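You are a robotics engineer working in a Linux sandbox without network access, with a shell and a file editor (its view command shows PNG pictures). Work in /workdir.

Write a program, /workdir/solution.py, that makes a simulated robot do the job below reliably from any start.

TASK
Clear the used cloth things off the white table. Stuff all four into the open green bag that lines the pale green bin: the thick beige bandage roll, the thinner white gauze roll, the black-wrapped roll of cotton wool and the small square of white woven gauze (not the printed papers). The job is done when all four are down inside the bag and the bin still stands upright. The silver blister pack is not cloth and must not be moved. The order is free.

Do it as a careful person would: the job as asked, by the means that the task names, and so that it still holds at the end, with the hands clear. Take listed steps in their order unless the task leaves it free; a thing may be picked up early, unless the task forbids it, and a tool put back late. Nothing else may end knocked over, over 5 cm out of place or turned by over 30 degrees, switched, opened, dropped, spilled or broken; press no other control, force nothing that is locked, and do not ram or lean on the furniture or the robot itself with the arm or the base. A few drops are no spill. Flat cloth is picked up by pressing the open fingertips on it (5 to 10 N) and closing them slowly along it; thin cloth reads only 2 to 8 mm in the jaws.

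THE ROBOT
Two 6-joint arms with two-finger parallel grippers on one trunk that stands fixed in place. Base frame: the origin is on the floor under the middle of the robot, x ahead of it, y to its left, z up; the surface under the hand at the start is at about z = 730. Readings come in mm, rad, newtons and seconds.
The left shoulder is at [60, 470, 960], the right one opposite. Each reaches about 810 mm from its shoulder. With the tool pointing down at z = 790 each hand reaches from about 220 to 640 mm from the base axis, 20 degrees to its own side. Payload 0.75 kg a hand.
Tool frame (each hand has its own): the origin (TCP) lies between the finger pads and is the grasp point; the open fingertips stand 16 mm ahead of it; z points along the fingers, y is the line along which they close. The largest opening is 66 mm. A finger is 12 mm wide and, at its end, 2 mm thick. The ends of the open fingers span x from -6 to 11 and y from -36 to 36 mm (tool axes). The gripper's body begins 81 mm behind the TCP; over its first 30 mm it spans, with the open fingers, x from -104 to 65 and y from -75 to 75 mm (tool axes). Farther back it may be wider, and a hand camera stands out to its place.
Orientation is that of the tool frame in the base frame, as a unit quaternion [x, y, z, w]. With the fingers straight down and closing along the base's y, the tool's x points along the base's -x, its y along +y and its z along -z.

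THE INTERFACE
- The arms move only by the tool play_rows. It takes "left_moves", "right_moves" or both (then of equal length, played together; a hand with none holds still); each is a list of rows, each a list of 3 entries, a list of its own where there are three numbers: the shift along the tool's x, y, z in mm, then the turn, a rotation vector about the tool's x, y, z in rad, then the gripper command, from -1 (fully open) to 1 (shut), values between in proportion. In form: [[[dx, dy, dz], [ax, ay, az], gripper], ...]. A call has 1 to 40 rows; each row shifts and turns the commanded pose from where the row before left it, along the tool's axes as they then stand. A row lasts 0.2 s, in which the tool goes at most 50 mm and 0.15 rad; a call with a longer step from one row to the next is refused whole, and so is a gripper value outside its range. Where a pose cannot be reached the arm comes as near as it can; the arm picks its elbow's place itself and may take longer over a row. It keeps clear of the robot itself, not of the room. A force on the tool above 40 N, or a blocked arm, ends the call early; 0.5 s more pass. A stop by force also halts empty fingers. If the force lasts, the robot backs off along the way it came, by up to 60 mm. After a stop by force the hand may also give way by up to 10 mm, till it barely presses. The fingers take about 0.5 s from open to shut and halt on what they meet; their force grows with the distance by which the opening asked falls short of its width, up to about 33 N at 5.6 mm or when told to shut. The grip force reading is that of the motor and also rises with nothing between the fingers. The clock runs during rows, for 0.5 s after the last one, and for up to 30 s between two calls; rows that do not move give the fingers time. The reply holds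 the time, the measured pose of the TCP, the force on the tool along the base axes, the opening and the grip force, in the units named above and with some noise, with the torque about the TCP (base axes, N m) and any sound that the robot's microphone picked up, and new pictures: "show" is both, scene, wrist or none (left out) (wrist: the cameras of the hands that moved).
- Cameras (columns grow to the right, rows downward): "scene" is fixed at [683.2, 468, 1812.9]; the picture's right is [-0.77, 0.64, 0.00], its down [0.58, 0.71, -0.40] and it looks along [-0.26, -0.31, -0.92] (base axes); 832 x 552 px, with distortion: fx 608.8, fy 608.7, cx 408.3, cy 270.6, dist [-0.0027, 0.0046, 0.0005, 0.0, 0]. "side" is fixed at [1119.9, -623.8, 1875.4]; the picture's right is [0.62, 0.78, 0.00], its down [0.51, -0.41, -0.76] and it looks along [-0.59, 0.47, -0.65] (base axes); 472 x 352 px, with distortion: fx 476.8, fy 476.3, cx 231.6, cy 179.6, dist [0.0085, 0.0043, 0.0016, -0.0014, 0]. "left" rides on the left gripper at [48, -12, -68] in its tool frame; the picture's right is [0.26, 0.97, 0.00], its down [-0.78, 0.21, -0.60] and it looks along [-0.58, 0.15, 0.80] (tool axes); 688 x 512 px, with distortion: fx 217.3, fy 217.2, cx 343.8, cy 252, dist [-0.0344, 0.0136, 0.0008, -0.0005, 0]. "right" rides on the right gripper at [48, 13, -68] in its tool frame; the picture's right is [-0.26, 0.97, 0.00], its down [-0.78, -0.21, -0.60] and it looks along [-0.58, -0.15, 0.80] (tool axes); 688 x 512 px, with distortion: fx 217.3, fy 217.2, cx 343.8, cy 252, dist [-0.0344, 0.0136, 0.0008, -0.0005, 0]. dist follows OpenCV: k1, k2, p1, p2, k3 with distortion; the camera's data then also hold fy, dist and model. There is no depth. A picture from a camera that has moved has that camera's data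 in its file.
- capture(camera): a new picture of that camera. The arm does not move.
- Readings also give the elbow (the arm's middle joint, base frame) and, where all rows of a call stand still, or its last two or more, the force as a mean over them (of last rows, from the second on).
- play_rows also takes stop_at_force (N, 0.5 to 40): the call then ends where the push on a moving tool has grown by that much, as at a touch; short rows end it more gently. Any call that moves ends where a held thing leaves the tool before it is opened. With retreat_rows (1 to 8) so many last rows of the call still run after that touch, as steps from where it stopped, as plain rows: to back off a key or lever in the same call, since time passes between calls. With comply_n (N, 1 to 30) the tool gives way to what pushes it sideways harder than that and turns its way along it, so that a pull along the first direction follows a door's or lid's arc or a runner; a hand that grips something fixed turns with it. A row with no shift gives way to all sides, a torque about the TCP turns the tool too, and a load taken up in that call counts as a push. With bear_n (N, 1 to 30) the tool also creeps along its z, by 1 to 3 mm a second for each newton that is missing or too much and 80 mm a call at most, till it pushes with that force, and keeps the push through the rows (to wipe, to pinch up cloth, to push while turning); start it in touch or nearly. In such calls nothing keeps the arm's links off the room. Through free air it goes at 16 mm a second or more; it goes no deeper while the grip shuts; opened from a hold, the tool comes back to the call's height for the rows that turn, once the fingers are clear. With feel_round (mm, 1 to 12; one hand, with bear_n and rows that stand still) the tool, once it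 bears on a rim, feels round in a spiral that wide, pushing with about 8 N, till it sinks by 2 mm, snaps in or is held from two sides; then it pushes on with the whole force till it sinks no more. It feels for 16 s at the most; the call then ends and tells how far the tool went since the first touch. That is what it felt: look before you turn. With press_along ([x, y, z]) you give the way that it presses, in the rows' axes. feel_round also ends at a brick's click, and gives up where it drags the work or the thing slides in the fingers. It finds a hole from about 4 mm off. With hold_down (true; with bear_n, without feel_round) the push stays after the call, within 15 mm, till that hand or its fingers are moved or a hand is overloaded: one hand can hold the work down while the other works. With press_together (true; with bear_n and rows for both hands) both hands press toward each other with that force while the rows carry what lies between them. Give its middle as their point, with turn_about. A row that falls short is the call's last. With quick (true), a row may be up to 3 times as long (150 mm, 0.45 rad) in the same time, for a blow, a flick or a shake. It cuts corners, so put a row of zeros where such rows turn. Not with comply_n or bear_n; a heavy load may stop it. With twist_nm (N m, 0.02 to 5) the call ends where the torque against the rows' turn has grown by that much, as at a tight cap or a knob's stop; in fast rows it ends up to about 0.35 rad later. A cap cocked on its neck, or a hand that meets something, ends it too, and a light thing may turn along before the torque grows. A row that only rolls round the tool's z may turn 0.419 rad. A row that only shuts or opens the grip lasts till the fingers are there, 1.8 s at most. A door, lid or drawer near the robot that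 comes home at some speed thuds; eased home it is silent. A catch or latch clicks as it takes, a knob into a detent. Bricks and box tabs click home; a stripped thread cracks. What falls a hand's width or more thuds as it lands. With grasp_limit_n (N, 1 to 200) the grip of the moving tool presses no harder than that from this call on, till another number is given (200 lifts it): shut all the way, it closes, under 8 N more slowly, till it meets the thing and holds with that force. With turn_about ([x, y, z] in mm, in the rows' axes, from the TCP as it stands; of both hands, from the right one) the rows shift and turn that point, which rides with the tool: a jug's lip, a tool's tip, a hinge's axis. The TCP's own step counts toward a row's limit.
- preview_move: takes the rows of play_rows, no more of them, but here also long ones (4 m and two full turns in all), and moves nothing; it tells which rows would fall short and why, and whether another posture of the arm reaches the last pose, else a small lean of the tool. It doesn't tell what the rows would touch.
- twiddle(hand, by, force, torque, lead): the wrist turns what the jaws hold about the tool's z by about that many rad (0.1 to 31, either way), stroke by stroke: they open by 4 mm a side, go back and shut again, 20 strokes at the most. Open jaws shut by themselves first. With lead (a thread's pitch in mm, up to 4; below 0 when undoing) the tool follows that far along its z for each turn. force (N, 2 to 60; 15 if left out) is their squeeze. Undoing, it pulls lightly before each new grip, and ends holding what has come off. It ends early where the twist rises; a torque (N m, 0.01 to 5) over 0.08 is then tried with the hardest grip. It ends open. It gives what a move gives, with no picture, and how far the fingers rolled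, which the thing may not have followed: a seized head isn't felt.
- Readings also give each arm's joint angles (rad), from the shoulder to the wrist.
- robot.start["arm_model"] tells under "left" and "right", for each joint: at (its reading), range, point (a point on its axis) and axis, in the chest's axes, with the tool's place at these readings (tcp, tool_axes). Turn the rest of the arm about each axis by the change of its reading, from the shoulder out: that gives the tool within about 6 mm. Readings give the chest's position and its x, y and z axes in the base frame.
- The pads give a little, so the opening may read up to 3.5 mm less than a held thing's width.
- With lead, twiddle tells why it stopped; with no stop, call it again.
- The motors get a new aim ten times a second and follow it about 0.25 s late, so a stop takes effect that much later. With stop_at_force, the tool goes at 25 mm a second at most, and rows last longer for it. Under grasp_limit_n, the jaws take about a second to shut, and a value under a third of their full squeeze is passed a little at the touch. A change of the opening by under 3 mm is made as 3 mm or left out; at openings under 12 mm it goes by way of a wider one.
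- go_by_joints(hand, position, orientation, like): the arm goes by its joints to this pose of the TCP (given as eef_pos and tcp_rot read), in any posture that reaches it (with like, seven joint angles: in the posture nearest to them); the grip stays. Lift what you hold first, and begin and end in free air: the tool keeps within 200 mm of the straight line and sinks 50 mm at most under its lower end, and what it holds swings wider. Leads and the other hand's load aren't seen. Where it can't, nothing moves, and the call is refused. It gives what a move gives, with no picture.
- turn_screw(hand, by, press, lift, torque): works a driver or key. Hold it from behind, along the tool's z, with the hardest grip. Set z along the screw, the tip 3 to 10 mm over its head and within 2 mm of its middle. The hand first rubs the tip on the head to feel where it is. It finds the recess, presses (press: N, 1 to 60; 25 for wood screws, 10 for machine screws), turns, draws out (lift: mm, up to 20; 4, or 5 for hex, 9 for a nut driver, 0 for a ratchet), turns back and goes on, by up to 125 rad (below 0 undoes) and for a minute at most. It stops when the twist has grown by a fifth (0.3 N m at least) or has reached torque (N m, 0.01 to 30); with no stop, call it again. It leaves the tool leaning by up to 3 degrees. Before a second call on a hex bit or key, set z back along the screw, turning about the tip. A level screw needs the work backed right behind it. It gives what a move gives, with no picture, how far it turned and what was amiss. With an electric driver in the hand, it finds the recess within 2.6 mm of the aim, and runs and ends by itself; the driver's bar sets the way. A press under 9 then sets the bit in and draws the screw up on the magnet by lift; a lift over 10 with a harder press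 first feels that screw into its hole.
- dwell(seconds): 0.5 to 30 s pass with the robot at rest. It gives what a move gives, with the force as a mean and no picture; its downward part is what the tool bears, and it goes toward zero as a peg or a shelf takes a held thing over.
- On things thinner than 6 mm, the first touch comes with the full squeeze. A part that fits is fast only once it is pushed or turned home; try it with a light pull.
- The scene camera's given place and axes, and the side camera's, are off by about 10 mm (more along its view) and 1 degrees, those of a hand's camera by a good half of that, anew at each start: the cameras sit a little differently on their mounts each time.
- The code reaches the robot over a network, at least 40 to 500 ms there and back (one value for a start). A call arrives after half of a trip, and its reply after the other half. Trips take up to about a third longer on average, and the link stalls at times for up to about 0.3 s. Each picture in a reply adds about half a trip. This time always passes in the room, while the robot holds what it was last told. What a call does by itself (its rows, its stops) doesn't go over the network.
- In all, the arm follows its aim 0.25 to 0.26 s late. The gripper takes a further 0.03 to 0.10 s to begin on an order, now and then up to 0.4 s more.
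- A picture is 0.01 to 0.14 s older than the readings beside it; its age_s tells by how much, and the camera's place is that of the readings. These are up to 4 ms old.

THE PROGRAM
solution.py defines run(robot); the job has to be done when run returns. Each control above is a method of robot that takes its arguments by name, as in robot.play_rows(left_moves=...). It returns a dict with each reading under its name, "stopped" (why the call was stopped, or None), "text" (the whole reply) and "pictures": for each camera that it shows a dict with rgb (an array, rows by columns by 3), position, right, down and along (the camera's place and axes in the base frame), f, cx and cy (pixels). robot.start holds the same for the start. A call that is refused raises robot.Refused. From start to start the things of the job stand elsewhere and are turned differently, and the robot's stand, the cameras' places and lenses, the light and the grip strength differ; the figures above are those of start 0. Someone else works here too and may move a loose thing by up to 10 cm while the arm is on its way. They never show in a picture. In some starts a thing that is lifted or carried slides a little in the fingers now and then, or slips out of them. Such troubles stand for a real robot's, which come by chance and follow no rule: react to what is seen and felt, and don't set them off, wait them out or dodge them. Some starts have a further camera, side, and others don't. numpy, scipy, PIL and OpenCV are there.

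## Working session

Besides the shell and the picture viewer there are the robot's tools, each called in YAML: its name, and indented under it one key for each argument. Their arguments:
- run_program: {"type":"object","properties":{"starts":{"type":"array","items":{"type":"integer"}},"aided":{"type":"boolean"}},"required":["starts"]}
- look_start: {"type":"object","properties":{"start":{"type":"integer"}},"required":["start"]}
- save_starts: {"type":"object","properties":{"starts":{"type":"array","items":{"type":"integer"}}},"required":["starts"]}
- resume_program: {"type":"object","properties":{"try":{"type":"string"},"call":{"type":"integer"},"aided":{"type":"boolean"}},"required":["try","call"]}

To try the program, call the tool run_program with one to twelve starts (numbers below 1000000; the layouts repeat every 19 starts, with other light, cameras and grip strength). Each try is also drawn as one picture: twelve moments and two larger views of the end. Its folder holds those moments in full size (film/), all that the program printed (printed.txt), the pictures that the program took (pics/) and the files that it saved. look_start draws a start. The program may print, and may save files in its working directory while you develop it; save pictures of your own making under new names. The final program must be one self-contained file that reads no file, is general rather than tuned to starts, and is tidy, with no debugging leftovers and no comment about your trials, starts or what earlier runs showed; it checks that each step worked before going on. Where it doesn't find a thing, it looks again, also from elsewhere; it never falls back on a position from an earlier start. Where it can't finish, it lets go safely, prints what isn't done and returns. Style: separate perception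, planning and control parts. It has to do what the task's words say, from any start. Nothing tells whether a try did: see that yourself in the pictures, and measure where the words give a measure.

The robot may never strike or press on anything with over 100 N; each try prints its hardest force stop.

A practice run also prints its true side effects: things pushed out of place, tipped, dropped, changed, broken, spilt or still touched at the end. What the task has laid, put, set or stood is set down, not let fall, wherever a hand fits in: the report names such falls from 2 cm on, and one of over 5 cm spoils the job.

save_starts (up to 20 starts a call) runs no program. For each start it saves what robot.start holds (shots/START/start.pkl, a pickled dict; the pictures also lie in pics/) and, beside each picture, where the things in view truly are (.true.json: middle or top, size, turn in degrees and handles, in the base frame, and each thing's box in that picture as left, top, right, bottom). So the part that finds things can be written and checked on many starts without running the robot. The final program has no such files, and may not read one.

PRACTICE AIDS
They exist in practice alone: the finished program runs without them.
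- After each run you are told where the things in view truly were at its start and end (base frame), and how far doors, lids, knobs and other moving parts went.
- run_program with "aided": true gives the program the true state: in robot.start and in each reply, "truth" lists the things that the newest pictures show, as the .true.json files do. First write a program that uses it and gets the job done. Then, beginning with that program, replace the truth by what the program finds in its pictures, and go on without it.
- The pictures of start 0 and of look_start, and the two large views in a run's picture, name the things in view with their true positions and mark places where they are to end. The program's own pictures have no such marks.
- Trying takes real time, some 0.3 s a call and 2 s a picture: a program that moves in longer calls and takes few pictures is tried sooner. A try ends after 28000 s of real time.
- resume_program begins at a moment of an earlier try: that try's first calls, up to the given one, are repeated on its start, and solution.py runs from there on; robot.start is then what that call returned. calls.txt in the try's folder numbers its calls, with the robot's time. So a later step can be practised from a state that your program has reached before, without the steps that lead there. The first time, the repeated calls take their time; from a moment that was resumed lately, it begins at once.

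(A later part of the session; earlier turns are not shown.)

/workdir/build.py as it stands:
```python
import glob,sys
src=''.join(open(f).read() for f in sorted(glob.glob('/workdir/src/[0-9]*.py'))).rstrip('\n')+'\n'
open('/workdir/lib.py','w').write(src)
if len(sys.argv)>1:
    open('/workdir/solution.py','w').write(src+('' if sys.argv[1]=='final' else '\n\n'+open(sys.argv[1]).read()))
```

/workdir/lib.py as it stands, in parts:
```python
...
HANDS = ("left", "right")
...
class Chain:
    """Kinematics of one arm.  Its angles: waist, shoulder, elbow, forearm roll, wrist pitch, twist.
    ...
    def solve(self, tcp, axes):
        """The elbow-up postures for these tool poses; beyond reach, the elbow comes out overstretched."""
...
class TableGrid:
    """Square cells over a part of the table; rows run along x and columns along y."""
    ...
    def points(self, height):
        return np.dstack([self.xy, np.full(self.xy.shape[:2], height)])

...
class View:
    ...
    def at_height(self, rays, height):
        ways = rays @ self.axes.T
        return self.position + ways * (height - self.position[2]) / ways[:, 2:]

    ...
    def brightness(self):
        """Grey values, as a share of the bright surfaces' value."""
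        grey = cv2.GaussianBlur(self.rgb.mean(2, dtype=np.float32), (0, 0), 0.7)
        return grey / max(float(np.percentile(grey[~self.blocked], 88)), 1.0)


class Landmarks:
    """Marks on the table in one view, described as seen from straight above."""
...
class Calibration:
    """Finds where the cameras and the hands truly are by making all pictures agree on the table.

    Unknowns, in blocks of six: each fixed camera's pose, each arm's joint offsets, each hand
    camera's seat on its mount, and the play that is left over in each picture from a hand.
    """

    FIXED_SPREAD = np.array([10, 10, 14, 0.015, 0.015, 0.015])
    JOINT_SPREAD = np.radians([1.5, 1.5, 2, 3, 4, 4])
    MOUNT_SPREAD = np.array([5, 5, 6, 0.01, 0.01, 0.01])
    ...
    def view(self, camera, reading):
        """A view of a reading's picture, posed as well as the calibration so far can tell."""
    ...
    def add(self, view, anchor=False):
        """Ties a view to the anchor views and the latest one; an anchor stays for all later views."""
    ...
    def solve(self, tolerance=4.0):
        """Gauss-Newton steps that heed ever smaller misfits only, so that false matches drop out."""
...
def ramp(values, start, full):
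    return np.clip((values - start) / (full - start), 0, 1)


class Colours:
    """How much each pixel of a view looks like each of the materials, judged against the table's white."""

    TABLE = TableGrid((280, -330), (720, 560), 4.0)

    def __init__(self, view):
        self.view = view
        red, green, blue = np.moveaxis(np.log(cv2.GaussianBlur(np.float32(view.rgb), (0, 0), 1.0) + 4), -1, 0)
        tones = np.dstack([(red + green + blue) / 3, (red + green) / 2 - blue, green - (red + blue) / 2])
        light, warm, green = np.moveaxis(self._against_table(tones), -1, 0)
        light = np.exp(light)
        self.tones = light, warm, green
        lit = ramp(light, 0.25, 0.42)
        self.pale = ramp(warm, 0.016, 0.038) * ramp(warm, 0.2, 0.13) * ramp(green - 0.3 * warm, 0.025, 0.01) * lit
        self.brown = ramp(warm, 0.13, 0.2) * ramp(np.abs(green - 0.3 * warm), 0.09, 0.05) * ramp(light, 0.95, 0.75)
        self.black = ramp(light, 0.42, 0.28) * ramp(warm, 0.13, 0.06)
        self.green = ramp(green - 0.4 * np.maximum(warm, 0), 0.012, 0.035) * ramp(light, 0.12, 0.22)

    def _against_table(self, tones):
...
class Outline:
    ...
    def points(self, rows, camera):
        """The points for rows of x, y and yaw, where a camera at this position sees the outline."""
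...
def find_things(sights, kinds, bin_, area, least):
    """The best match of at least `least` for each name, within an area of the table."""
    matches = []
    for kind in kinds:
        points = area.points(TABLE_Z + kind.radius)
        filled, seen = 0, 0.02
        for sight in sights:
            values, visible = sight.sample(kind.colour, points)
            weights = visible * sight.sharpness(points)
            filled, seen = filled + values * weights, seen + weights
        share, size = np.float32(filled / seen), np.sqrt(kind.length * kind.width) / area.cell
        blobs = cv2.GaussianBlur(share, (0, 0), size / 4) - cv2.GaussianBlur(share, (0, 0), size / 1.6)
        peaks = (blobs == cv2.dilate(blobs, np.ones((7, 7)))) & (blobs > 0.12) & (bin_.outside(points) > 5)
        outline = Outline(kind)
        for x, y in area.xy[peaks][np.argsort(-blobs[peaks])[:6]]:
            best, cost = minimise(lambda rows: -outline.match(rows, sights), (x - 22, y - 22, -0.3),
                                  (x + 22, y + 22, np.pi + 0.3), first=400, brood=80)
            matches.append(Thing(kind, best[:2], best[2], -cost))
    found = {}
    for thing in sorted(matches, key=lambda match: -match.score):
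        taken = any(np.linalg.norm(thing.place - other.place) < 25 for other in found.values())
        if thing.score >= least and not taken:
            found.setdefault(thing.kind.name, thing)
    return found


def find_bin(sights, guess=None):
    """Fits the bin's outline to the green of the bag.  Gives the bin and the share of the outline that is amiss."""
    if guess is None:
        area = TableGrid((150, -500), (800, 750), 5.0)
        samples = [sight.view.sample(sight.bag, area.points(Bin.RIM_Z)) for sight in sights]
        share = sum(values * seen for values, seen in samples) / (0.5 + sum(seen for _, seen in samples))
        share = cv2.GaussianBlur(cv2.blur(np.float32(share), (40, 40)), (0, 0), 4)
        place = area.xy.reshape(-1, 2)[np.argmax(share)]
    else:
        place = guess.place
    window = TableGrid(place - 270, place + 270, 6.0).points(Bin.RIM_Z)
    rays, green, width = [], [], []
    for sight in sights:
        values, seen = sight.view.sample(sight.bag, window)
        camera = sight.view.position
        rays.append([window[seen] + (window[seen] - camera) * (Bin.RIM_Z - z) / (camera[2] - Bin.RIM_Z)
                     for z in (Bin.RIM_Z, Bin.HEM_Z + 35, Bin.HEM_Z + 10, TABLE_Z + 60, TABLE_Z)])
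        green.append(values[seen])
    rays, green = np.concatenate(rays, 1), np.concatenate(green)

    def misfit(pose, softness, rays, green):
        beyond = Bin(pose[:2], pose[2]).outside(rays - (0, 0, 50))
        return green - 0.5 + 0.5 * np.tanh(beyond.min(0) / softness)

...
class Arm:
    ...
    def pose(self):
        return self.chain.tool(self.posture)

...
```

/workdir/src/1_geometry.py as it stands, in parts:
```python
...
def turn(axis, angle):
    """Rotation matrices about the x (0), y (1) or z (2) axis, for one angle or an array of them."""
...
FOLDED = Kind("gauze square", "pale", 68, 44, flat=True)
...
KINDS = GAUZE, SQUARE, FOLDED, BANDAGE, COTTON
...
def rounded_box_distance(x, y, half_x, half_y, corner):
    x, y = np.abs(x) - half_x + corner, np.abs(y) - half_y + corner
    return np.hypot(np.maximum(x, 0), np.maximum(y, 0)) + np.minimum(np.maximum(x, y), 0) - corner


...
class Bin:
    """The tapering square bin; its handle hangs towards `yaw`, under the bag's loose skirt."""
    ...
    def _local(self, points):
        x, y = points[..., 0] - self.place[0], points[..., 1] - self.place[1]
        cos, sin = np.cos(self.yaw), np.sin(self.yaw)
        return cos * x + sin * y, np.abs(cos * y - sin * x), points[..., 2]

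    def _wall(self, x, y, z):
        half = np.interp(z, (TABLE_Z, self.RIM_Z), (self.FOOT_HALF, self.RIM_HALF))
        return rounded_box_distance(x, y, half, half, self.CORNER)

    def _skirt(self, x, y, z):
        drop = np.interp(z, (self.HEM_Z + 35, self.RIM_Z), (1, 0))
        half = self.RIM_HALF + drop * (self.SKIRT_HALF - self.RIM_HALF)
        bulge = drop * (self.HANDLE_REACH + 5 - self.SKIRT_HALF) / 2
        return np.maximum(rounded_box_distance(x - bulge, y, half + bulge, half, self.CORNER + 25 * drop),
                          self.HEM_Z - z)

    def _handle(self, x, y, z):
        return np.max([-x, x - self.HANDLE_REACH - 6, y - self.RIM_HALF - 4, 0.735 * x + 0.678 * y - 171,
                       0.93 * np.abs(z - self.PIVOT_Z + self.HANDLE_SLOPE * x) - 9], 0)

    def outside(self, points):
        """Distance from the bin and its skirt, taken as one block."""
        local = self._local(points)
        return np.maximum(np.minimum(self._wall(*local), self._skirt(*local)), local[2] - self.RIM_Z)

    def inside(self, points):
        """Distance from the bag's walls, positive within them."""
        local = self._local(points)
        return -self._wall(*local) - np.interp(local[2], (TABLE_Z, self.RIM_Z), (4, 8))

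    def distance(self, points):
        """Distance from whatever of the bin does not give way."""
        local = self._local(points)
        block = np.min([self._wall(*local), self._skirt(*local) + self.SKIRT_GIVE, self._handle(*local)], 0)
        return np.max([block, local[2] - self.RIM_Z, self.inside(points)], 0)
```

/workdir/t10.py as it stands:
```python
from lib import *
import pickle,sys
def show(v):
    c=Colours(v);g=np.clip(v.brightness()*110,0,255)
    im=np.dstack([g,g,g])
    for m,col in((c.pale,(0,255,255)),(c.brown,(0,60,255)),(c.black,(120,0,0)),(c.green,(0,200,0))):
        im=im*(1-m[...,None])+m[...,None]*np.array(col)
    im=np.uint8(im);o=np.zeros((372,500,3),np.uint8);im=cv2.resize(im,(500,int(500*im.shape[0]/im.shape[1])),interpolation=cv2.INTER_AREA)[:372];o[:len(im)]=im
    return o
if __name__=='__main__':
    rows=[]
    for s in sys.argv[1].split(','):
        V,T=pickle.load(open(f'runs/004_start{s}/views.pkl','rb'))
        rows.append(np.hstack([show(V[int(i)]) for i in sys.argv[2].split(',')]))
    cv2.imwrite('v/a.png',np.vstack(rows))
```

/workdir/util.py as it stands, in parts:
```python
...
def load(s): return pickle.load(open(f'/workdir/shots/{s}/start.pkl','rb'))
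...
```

```bash
cd /workdir && python3 - <<'EOF'
s=open('src/1_geometry.py').read()
a=s.index("    def _skirt");b=s.index("    def _handle")
s=s[:a]+'''    def _skirt(self, x, y, z):
        drop = np.interp(z, (self.HEM_Z + 35, self.RIM_Z), (1, 0))
        half = self.RIM_HALF + drop * (self.SKIRT_HALF - self.RIM_HALF)
        bulge = drop * (self.HANDLE_REACH + 5 - self.SKIRT_HALF) / 2
        return rounded_box_distance(x - bulge, y, half + bulge, half, self.CORNER + 25 * drop)

'''+s[b:]
a=s.index("    def outside");b=s.index("    def inside")
s=s[:a]+'''    def beside(self, points):
        """Level distance from the outside of the bin or, above its hem, of the skirt."""
        local = self._local(points)
        return np.where(local[2] < self.HEM_Z, self._wall(*local), self._skirt(*local))

'''+s[b:]
s=s.replace('''        block = np.min([self._wall(*local), self._skirt(*local) + self.SKIRT_GIVE, self._handle(*local)], 0)
''','''        skirt = np.maximum(self._skirt(*local), self.HEM_Z - local[2]) + self.SKIRT_GIVE
        block = np.min([self._wall(*local), skirt, self._handle(*local)], 0)
''')
open('src/1_geometry.py','w').write(s)
s=open('src/4_find.py').read()
s=s.replace("bin_.outside(points) > 5","bin_.beside(points) > 5")
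s=s[:s.index("def find_bin")]+'''def find_bin(sights):
    """Fits the bin's outline to the green of the bag; None if they do not agree."""
    area = TableGrid((100, -500), (850, 850), 5.0)
    samples = [sight.view.sample(sight.green, area.points(Bin.RIM_Z)) for sight in sights]
    share = sum(values * seen for values, seen in samples) / (0.3 + sum(seen for _, seen in samples))
    share = cv2.GaussianBlur(np.float32(share), (0, 0), 16)
    place = area.xy.reshape(-1, 2)[np.argmax(share)]

    heights = Bin.RIM_Z - np.array([0, 35, 70, 105, 140, 200, 260])
    slack = np.array([0, 6, 12, 16, 22, 10, 10])[:, None]
    window = TableGrid(place - 270, place + 270, 5.0).points(Bin.RIM_Z) @ turn(2, 0.0)
    rays, green = [], []
    for sight in sights:
        values, seen = sight.view.sample(sight.green, window)
        way = window[seen] - sight.view.position
        rays.append(sight.view.position + way * ((heights - sight.view.position[2]) / way[0, 2])[:, None, None])
        green.append(values[seen])
    rays, green = np.concatenate(rays, 1), np.concatenate(green)

    def misfit(pose, softness, every):
        """The rim is stiff, but the skirt may hang anywhere within its slack."""
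        beside = Bin(pose[:2], pose[2]).beside(rays[:, ::every])
        surely, perhaps = 0.5 - 0.5 * np.tanh([(beside + slack)[:5].min(0), (beside - slack).min(0)] / np.array(softness))
        return green[::every] - np.clip(green[::every], surely, perhaps)

    def fit(pose, softness, every):
        return optimize.least_squares(misfit, pose, x_scale=(100, 100, 1), args=(softness, every), xtol=1e-3, ftol=1e-4)

    best = min((fit((*place, yaw), 12, 7) for yaw in np.radians(np.arange(0, 360, 30))), key=lambda found: found.cost)
    best = min((fit(best.x + (0, 0, yaw), 5, 3) for yaw in np.radians([0, 90, 180, 270])), key=lambda found: found.cost)
    best = fit(best.x, 2.5, 1)
    return Bin(best.x[:2], best.x[2]), 2 * best.cost / green.sum()
'''
open('src/4_find.py','w').write(s)
s=open('src/3_colour.py').read()
s=s.replace("class Colours:","class Sight:").replace('''        self.tones = light, warm, green
''','')
s=s.replace('''        self.green = ramp(green - 0.4 * np.maximum(warm, 0), 0.012, 0.035) * ramp(light, 0.12, 0.22)
''','''        self.green = ramp(green - 0.4 * np.maximum(warm, 0), 0.012, 0.04) * ramp(light, 0.12, 0.22)
        bag = np.uint8(cv2.GaussianBlur(self.green, (0, 0), 2) > 0.7)
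        self.clear_of_bag = np.float32(1 - cv2.dilate(bag, np.ones((5, 5))))

    def sample(self, colour, points):
        """A colour's share at points on the table, and whether they are in plain view."""
        values, seen = self.view.sample(np.dstack([getattr(self, colour), self.clear_of_bag]), points)
        return values[..., 0], seen & (values[..., 1] > 0.5)

    def sharpness(self, points):
        """The weight that the view has at points, which grows with its pixels to the millimetre."""
        return np.minimum(self.view.focal[0] / np.linalg.norm(points - self.view.position, axis=-1), 1.5)
''')
open('src/3_colour.py','w').write(s)
EOF
python3 build.py; cat > t11.py <<'EOF'
from lib import *
import pickle,glob,time
np.set_printoptions(suppress=True,precision=1,linewidth=200)
NAMES={'gauze square':('gauze swab',21),'gauze roll':('gauze bandage',91),'bandage roll':('crepe bandage',17),'cotton wool roll':('cotton wool roll',1)}
AREA=TableGrid((200,-400),(760,600),4.)
for f in sorted(glob.glob('runs/004*/views.pkl')):
    V,T=pickle.load(open(f,'rb'));t=time.process_time();S=[Sight(v) for v in V]
    b=T['waste bin'];o=f[9:16]
    for idx in ((0,),(0,3),(0,3,4,5),(4,5),(6,)):
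        B,m=find_bin([S[i] for i in idx]);o+=' | %s %4.1f %.3f'%(B.place-b['centre'][:2],(np.degrees(B.yaw)-b['yaw']+180)%360-180,m)
    print(o,'t %.1f'%(time.process_time()-t));t=time.process_time()
    B=Bin(np.array(b['centre'][:2]),np.radians(b['yaw']))
    for idx in ((0,7),):
        F=find_things([S[i] for i in idx],KINDS,B,AREA,0.1);o='      '
        for n,(tn,y) in NAMES.items():
            x=F.get(n);per=90 if 'square' in n else 180
            o+=' | none' if x is None else ' | %s %4.0f %.2f%s'%(x.place-T[tn]['centre'][:2],(np.degrees(x.yaw)-y+per/2)%per-per/2,x.score,'F'*(x.kind is FOLDED))
        print(o,'t %.1f'%(time.process_time()-t))
EOF
OMP_NUM_THREADS=1 python3 t11.py
```

```text
start11 | [16.7  0.1]  4.6 0.008 | [-4.9 -4.1]  0.0 0.014 | [-0.9 -3.7]  0.0 0.031 | [ 1.7 -3.7]  0.6 0.045 | [ 2.9 -2.8] -177.7 0.042 t 6.4
       | [-2.3 -3.3]    1 0.89 | [-1.4 -3.7]   -2 0.89 | [-3.2 -4.1]   -4 0.93 | [4.8 0.5]   -2 0.75 t 1.6
start14 | [6.5 1.2] -0.8 0.008 | [10.4  4.6] -0.7 0.019 | [10.3  2.8] -0.5 0.031 | [10.7  2.4]  0.2 0.052 | [9.2 4. ] -87.9 0.046 t 6.3
       | [10.8  2.6]   -0 0.89 | [10.   2.1]   -0 0.96 | [8.6 2.8]   -0 0.97 | [13.7  5.9]    0 0.71 t 1.3
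start19 | [-10.   -0.7]  0.9 0.053 | [-6.4 -0.4]  0.2 0.042 | [-7.6 -0.4]  0.4 0.050 | [-8.6 -1.1] 90.1 0.062 | [-7.6 -0.7] -89.4 0.055 t 6.5
       | [-6.6  1.2]    0 0.79 | [-6.1 -1.5]   -1 0.94 | [-5.9  3.8]    0 0.95 | [-6.  12.4]   -1 0.78 t 1.3
start20 | [ 0.2 -2.7] -1.4 0.018 | [1.6 0.5]  0.7 0.019 | [ 7.6 -1. ] -0.0 0.041 | [11.2 -2.1]  0.1 0.050 | [10.7 -3.3] -1.2 0.036 t 4.8
       | [ 6.3 -3.3]   -1 0.94 | [ 6.3 -2.4]    1 0.89 | [ 8.4 -0.8]    0 0.95 | [12.6  8. ]   -0 0.71 t 1.4
start23 | [-1.9  2.6] -0.6 0.035 | [-3.8  1. ] -0.6 0.037 | [-1.1  1.4] -0.5 0.041 | [2.4 2.1] -90.1 0.039 | [-2.1  1.4] 87.7 0.494 t 6.2
       | [1.4 1.3]   -1 0.90 | [1.6 0.7]   -1 0.91 | [4.6 2.9]    0 0.96 | [3.8 4.2]    0 0.73 t 1.7
start26 | [-14.5   6. ] -1.9 0.023 | [-11.6   7.8] -0.4 0.019 | [-9.9  8.2]  0.2 0.029 | [-8.4  8.6] 90.1 0.044 | [-9.4  8.2] 90.8 0.033 t 6.8
       | [-6.6  6.2]   -0 0.71 | [-4.9 10.3]    1 0.81 | [-9.7 13.2]    0 0.78 | [-9.3 10. ]    8 0.62 t 1.3
start27 | [4.8 8.9] -1.9 0.025 | [-5.9  8.1]  0.1 0.021 | [-4.5  1.8]  1.0 0.041 | [-4.2 -0.3]  0.7 0.057 | [-4.   0.3] 91.6 0.039 t 6.9
       | [-2.4  0.8]   -1 0.91 | [-3.6  0.2]    1 0.88 | [-1.1  1.5]    0 0.93 | [0.3 1. ]   -0 0.77 t 1.6
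start29 | [ 7.3 -2.4] -2.4 0.013 | [-1.2  3.8]  0.2 0.027 | [6.7 0.3] -1.1 0.039 | [10.2 -1.8] 87.8 0.051 | [-70.8  46.6]  8.1 0.563 t 7.2
       | [ 5.7 -0.2]   -1 0.94 | [ 5.9 -1.5]   -1 0.93 | [ 3.5 -1.5]   -1 0.97 | [9.3 4.8]    5 0.70 t 1.6
start3/ | [-2.4 -3.9]  0.0 0.019 | [-4.9 -0.7]  0.9 0.034 | [-2.8 -0.4]  0.2 0.041 | [-0.4 -0.3] -0.7 0.053 | [-6.   1.6] -1.8 0.600 t 7.1
       | [-0.1  0.3]    0 0.90 | [-1.  -2.8]   -1 0.93 | [-1.3  0. ]    0 0.94 | [3.4 9.4]   -1 0.68 t 1.4
start35 | [7.6 1.5]  0.3 0.031 | [4.3 3.8] -0.3 0.029 | [6.2 2.4] -0.4 0.038 | [8.1 0.7] -89.5 0.047 | [6.9 1.2] 90.6 0.041 t 6.6
       | [7.1 1.3]   -0 0.86 | [ 7.7 -0.1]    1 0.92 | [9.1 2.8]    1 0.95 | [5.4 6.8]   -3 0.74 t 1.5
start37 | [-6.6 -4.1] -0.6 0.014 | [-7.2 -4.5] -0.8 0.013 | [-11.9 -11.1]  1.3 0.123 | [-21.9 -30.1]  7.0 0.201 | [-11.5 -47.1] 11.9 0.618 t 7.9
       | [ 0.2 -1.6]    1 0.47 | [ 190.6 -412.4]  -45 0.48 | [ 0.3 -1.8]    0 0.55 | [-10.2  -3.4]    1 0.43 t 1.3
start51 | [ 3.4 -5.8] -89.0 0.017 | [-2.4 -6.4] -3.3 0.011 | [-1.6 -5.1] -1.2 0.026 | [-0.8 -4.7] -0.0 0.045 | [-0.8 -4.3] 180.0 0.040 t 6.1
       | [-2.7 -3.2]   -1 0.91 | [-2.  -3.8]   -1 0.86 | [-2.4 -4.1]    0 0.92 | [-5.7  2.4]   -2 0.73 t 1.5
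```

```bash
cd /workdir && OMP_NUM_THREADS=1 python3 - <<'EOF'
from lib import *
import pickle
from t10 import show
import t10
t10.Colours=Sight
np.set_printoptions(suppress=True,precision=3,linewidth=200)
for s in (37,3,26):
    V,T=pickle.load(open(f'runs/004_start{s}/views.pkl','rb'))
    for i in (2,4,5,6,7,1,8,9,10,11):
        v=V[i];l=np.log(np.float32(v.rgb)+4);smp,seen=v.sample(l,TableGrid((330,-200),(700,100),4.).points(730));smp=smp[seen]
        if len(smp)<100: print(s,i,'-');continue
        smp=smp[smp.mean(1)>np.percentile(smp.mean(1),55)];m=np.median(smp,0)
        print(s,i,v.camera,'%.0f %.3f %.3f'%(np.exp(m.mean()),(m[0]+m[1])/2-m[2],m[1]-(m[0]+m[2])/2),end=' | ')
    print()
V,T=pickle.load(open(f'runs/004_start37/views.pkl','rb'))
a=[show(V[i]) for i in (0,4,7)];b=[cv2.resize(np.uint8(np.clip(V[i].rgb[...,::-1]*(200/np.percentile(V[i].rgb,95)),0,255)),(500,372)) for i in (0,4,7)]
cv2.imwrite('v/a.png',np.vstack([np.hstack(a),np.hstack(b)]))
EOF
```

```text
37 2 left 119 0.054 0.017 | 37 4 left 138 0.055 0.013 | 37 5 left 58 0.120 0.104 | 37 6 left 62 0.112 0.081 | 37 7 left 123 0.055 0.012 | 37 1 right 134 0.011 0.012 | 37 8 right 113 0.001 0.011 | 37 9 right 120 0.005 0.010 | 37 10 right 116 0.003 0.009 | 37 11 right 112 0.004 0.011 | 
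3 2 left 150 -0.024 0.020 | 3 4 left 105 -0.009 0.037 | 3 5 left 72 0.050 0.140 | 3 6 left 79 0.034 0.106 | 3 7 left 144 -0.027 0.019 | 3 1 right 153 -0.012 0.026 | 3 8 right 152 -0.014 0.025 | 3 9 right 156 -0.009 0.027 | 3 10 right 151 -0.012 0.026 | 3 11 right 143 -0.013 0.026 | 
26 2 left 141 0.088 0.017 | 26 4 left 138 0.083 0.016 | 26 5 left 125 0.092 0.033 | 26 6 left 149 0.085 0.017 | 26 7 left 147 0.081 0.015 | 26 1 right 113 0.123 0.015 | 26 8 right 112 0.112 0.013 | 26 9 right 126 0.117 0.014 | 26 10 right 124 0.115 0.012 | 26 11 right 127 0.115 0.014 | 
```

View /workdir/v/a.png

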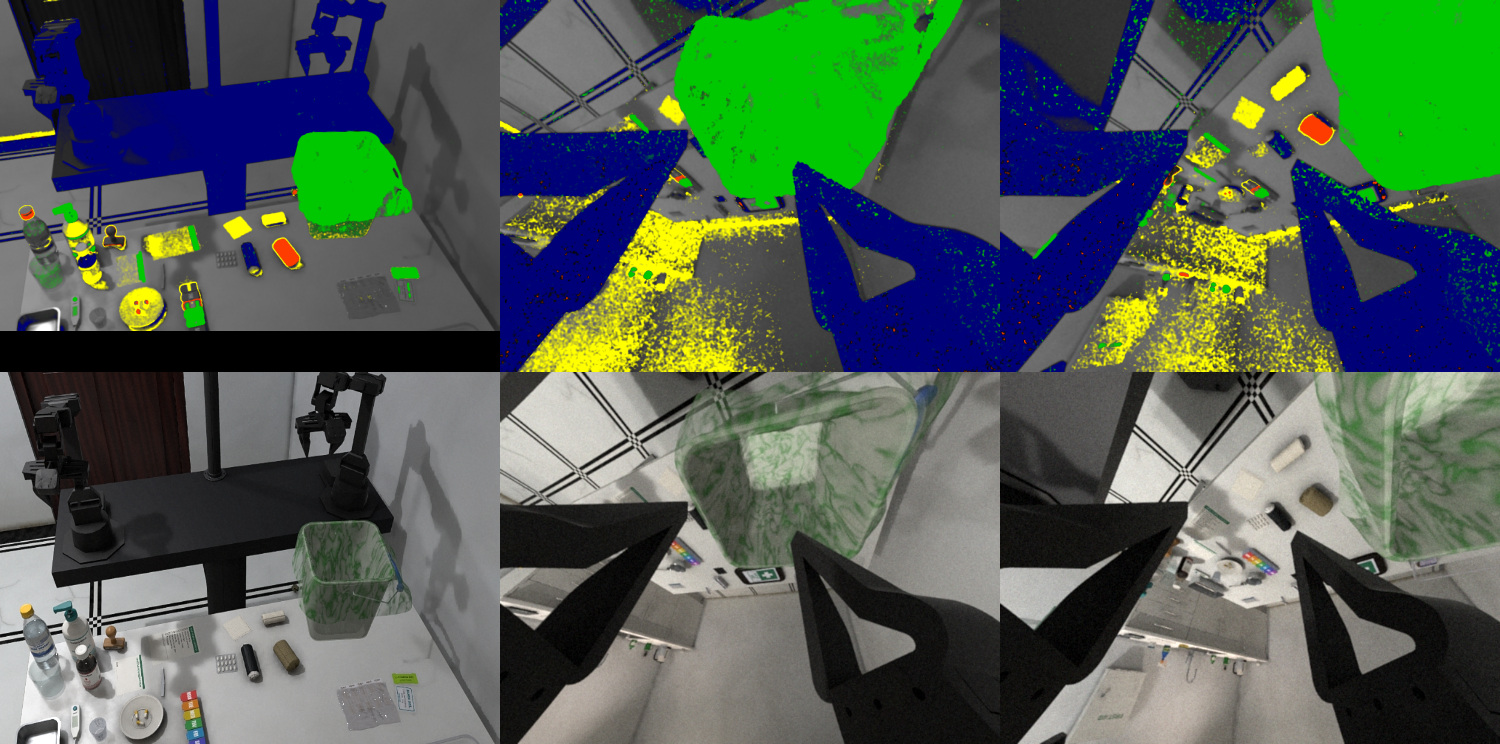

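```bash
cd /workdir && OMP_NUM_THREADS=1 python3 - <<'EOF'
from lib import *
import pickle
np.set_printoptions(suppress=True,precision=1,linewidth=200)
L=pickle.load(open('runs/004_start37/log.pkl','rb'));st=L[0][1]
ch={h:Chain(h,st) for h in HANDS};cal=Calibration(ch);V=[]
def rep():
    print([sum(len(m[0]) for k,m in cal.matches.items() if v in k) for v in V],np.degrees(ch['left'].offsets),cal.values['mount','left'][:3],np.degrees(cal.values['mount','left'][3:]),'left' in cal.tip_rays, [cal.values[v][:3] for v in V if v.camera=='left'])
for c in st['pictures']:
    v=cal.view(c,st);cal.add(v,True);V.append(v)
cal.solve(40);rep()
for i,(h,r) in enumerate(L[1:]):
    v=cal.view(h,r);an=i in(0,3,4,5);cal.add(v,an);V.append(v);cal.solve(20 if an else 4)
    if i<4: rep()
print([v.camera for v in V[:4]])
EOF
```

```text
[44, 47, 37, 36] [-0.1 -0.  -0.1 -1.7  0.4  0.3] [-6.1  6.4 -2.7] [-0.2 -0.1  0.1] True [array([-0., -0.,  0.])]
[44, 47, 66, 36, 29] [-4.  -2.4 -1.9 -3.1  6.8 -9.5] [-4.7  8.7 -2.4] [ 1.2 -0.9  0.4] True [array([ 1.8,  0.3, -0.1]), array([-1.9, -0.5,  0.6])]
[44, 47, 66, 36, 29, 0] [-4.1 -2.5 -1.9 -3.1  6.9 -9.5] [-4.7  8.8 -2.4] [ 1.2 -0.9  0.4] True [array([ 1.8,  0.3, -0.1]), array([-1.9, -0.5,  0.6]), array([0., 0., 0.])]
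[44, 47, 66, 36, 65, 0, 36] [-4.7 -3.5 -4.2 -0.9  9.7 -7.1] [-4.   8.3 -2.1] [ 0.9 -1.4  0.3] True [array([ 1.9,  0.7, -0.4]), array([-0.3, -0.6,  1.6]), array([0., 0., 0.]), array([-1.8, -0.3, -0.4])]
[44, 56, 92, 48, 84, 0, 44, 74] [ 0.1 -3.4 -4.5 -4.4 12.3 -4.9] [-5.4 10.9 -2.4] [ 2.6 -0.3  0.3] True [array([ 2.3, -0.5,  0.3]), array([ 0.5, -1.3,  2.6]), array([0., 0., 0.]), array([-2.8, -0.5, -0.1]), array([ 0.2,  2.2, -1.4])]
['scene', 'right', 'left', 'side']
```

```bash
cd /workdir && OMP_NUM_THREADS=1 python3 - <<'EOF'
from lib import *
import pickle
np.set_printoptions(suppress=True,precision=0,linewidth=200)
L=pickle.load(open('runs/004_start37/log.pkl','rb'));st=L[0][1]
ch={h:Chain(h,st) for h in HANDS};cal=Calibration(ch);V=[]
for c in st['pictures']:
    v=cal.view(c,st);cal.add(v,True);V.append(v)
for i in (1,2,4):
    h,r=L[i];v=cal.view(h,r);cal.add(v,True);V.append(v)
ims=[]
for v,m in zip(V,cal.marks):
    top,seen=v.sample(v.brightness(),Landmarks.AREA.points(730));im=cv2.cvtColor(np.uint8(np.clip(top*190*seen,0,255)),8)
    for (a,b),rays in cal.matches.items():
        for k,w in enumerate((a,b)):
            if w is v:
                for p in v.at_height(rays[k],730): cv2.circle(im,tuple(((p[:2]-Landmarks.AREA.low)/1.25).astype(int)[::-1].tolist()),5,(0,0,255),-1)
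    ims.append(cv2.resize(im,None,fx=.45,fy=.45,interpolation=cv2.INTER_AREA))
for (a,b),r in cal.matches.items():
    p,q=a.at_height(r[0],730),b.at_height(r[1],730);print(V.index(a),V.index(b),len(p),p.mean(0),p.std(0),(p-q).mean(0),(p-q).std(0))
print([len(m.rays) for m in cal.marks])
ims.append(ims[0]*0);cv2.imwrite('v/a.png',np.vstack([np.hstack(ims[:4]),np.hstack(ims[4:])]))
EOF
```

```text
1 0 21 [ 397. -150.  730.] [22. 29.  0.] [-11.  97.   0.] [2. 4. 0.]
2 0 12 [ 424. -224.  730.] [26. 30.  0.] [30. 24.  0.] [1. 1. 0.]
2 1 13 [ 429. -228.  730.] [21. 29.  0.] [ 41. -72.   0.] [1. 6. 0.]
3 0 11 [ 489. -264.  730.] [ 64. 143.   0.] [17. 18.  0.] [2. 6. 0.]
3 1 13 [ 443. -312.  730.] [70. 98.  0.] [ 21. -75.   0.] [12.  5.  0.]
3 2 12 [ 434. -238.  730.] [26. 45.  0.] [-11.  -4.  -0.] [2. 1. 0.]
4 2 24 [313.  24. 730.] [ 36. 123.   0.] [34. 76.  0.] [ 8. 20.  0.]
5 2 9 [501. 272. 730.] [22. 42.  0.] [-3.  4.  0.] [1. 2. 0.]
5 4 50 [470. 277. 730.] [31. 37.  0.] [2. 3. 0.] [1. 1. 0.]
6 0 8 [ 454. -203.  730.] [113.  39.   0.] [22. 20.  0.] [15.  8.  0.]
6 1 9 [ 298. -143.  730.] [8. 6. 0.] [45. 77.  0.] [2. 2. 0.]
6 2 29 [298. -43. 730.] [ 12. 112.   0.] [ 24. -22.   0.] [ 3. 20.  0.]
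6 3 13 [ 454. -225.  730.] [86. 50.  0.] [-2.  3. -0.] [2. 3. 0.]
6 4 17 [ 305. -113.  730.] [ 49. 109.   0.] [-11. -85.   0.] [ 2. 21.  0.]
[999, 280, 682, 758, 862, 1002, 670]
```

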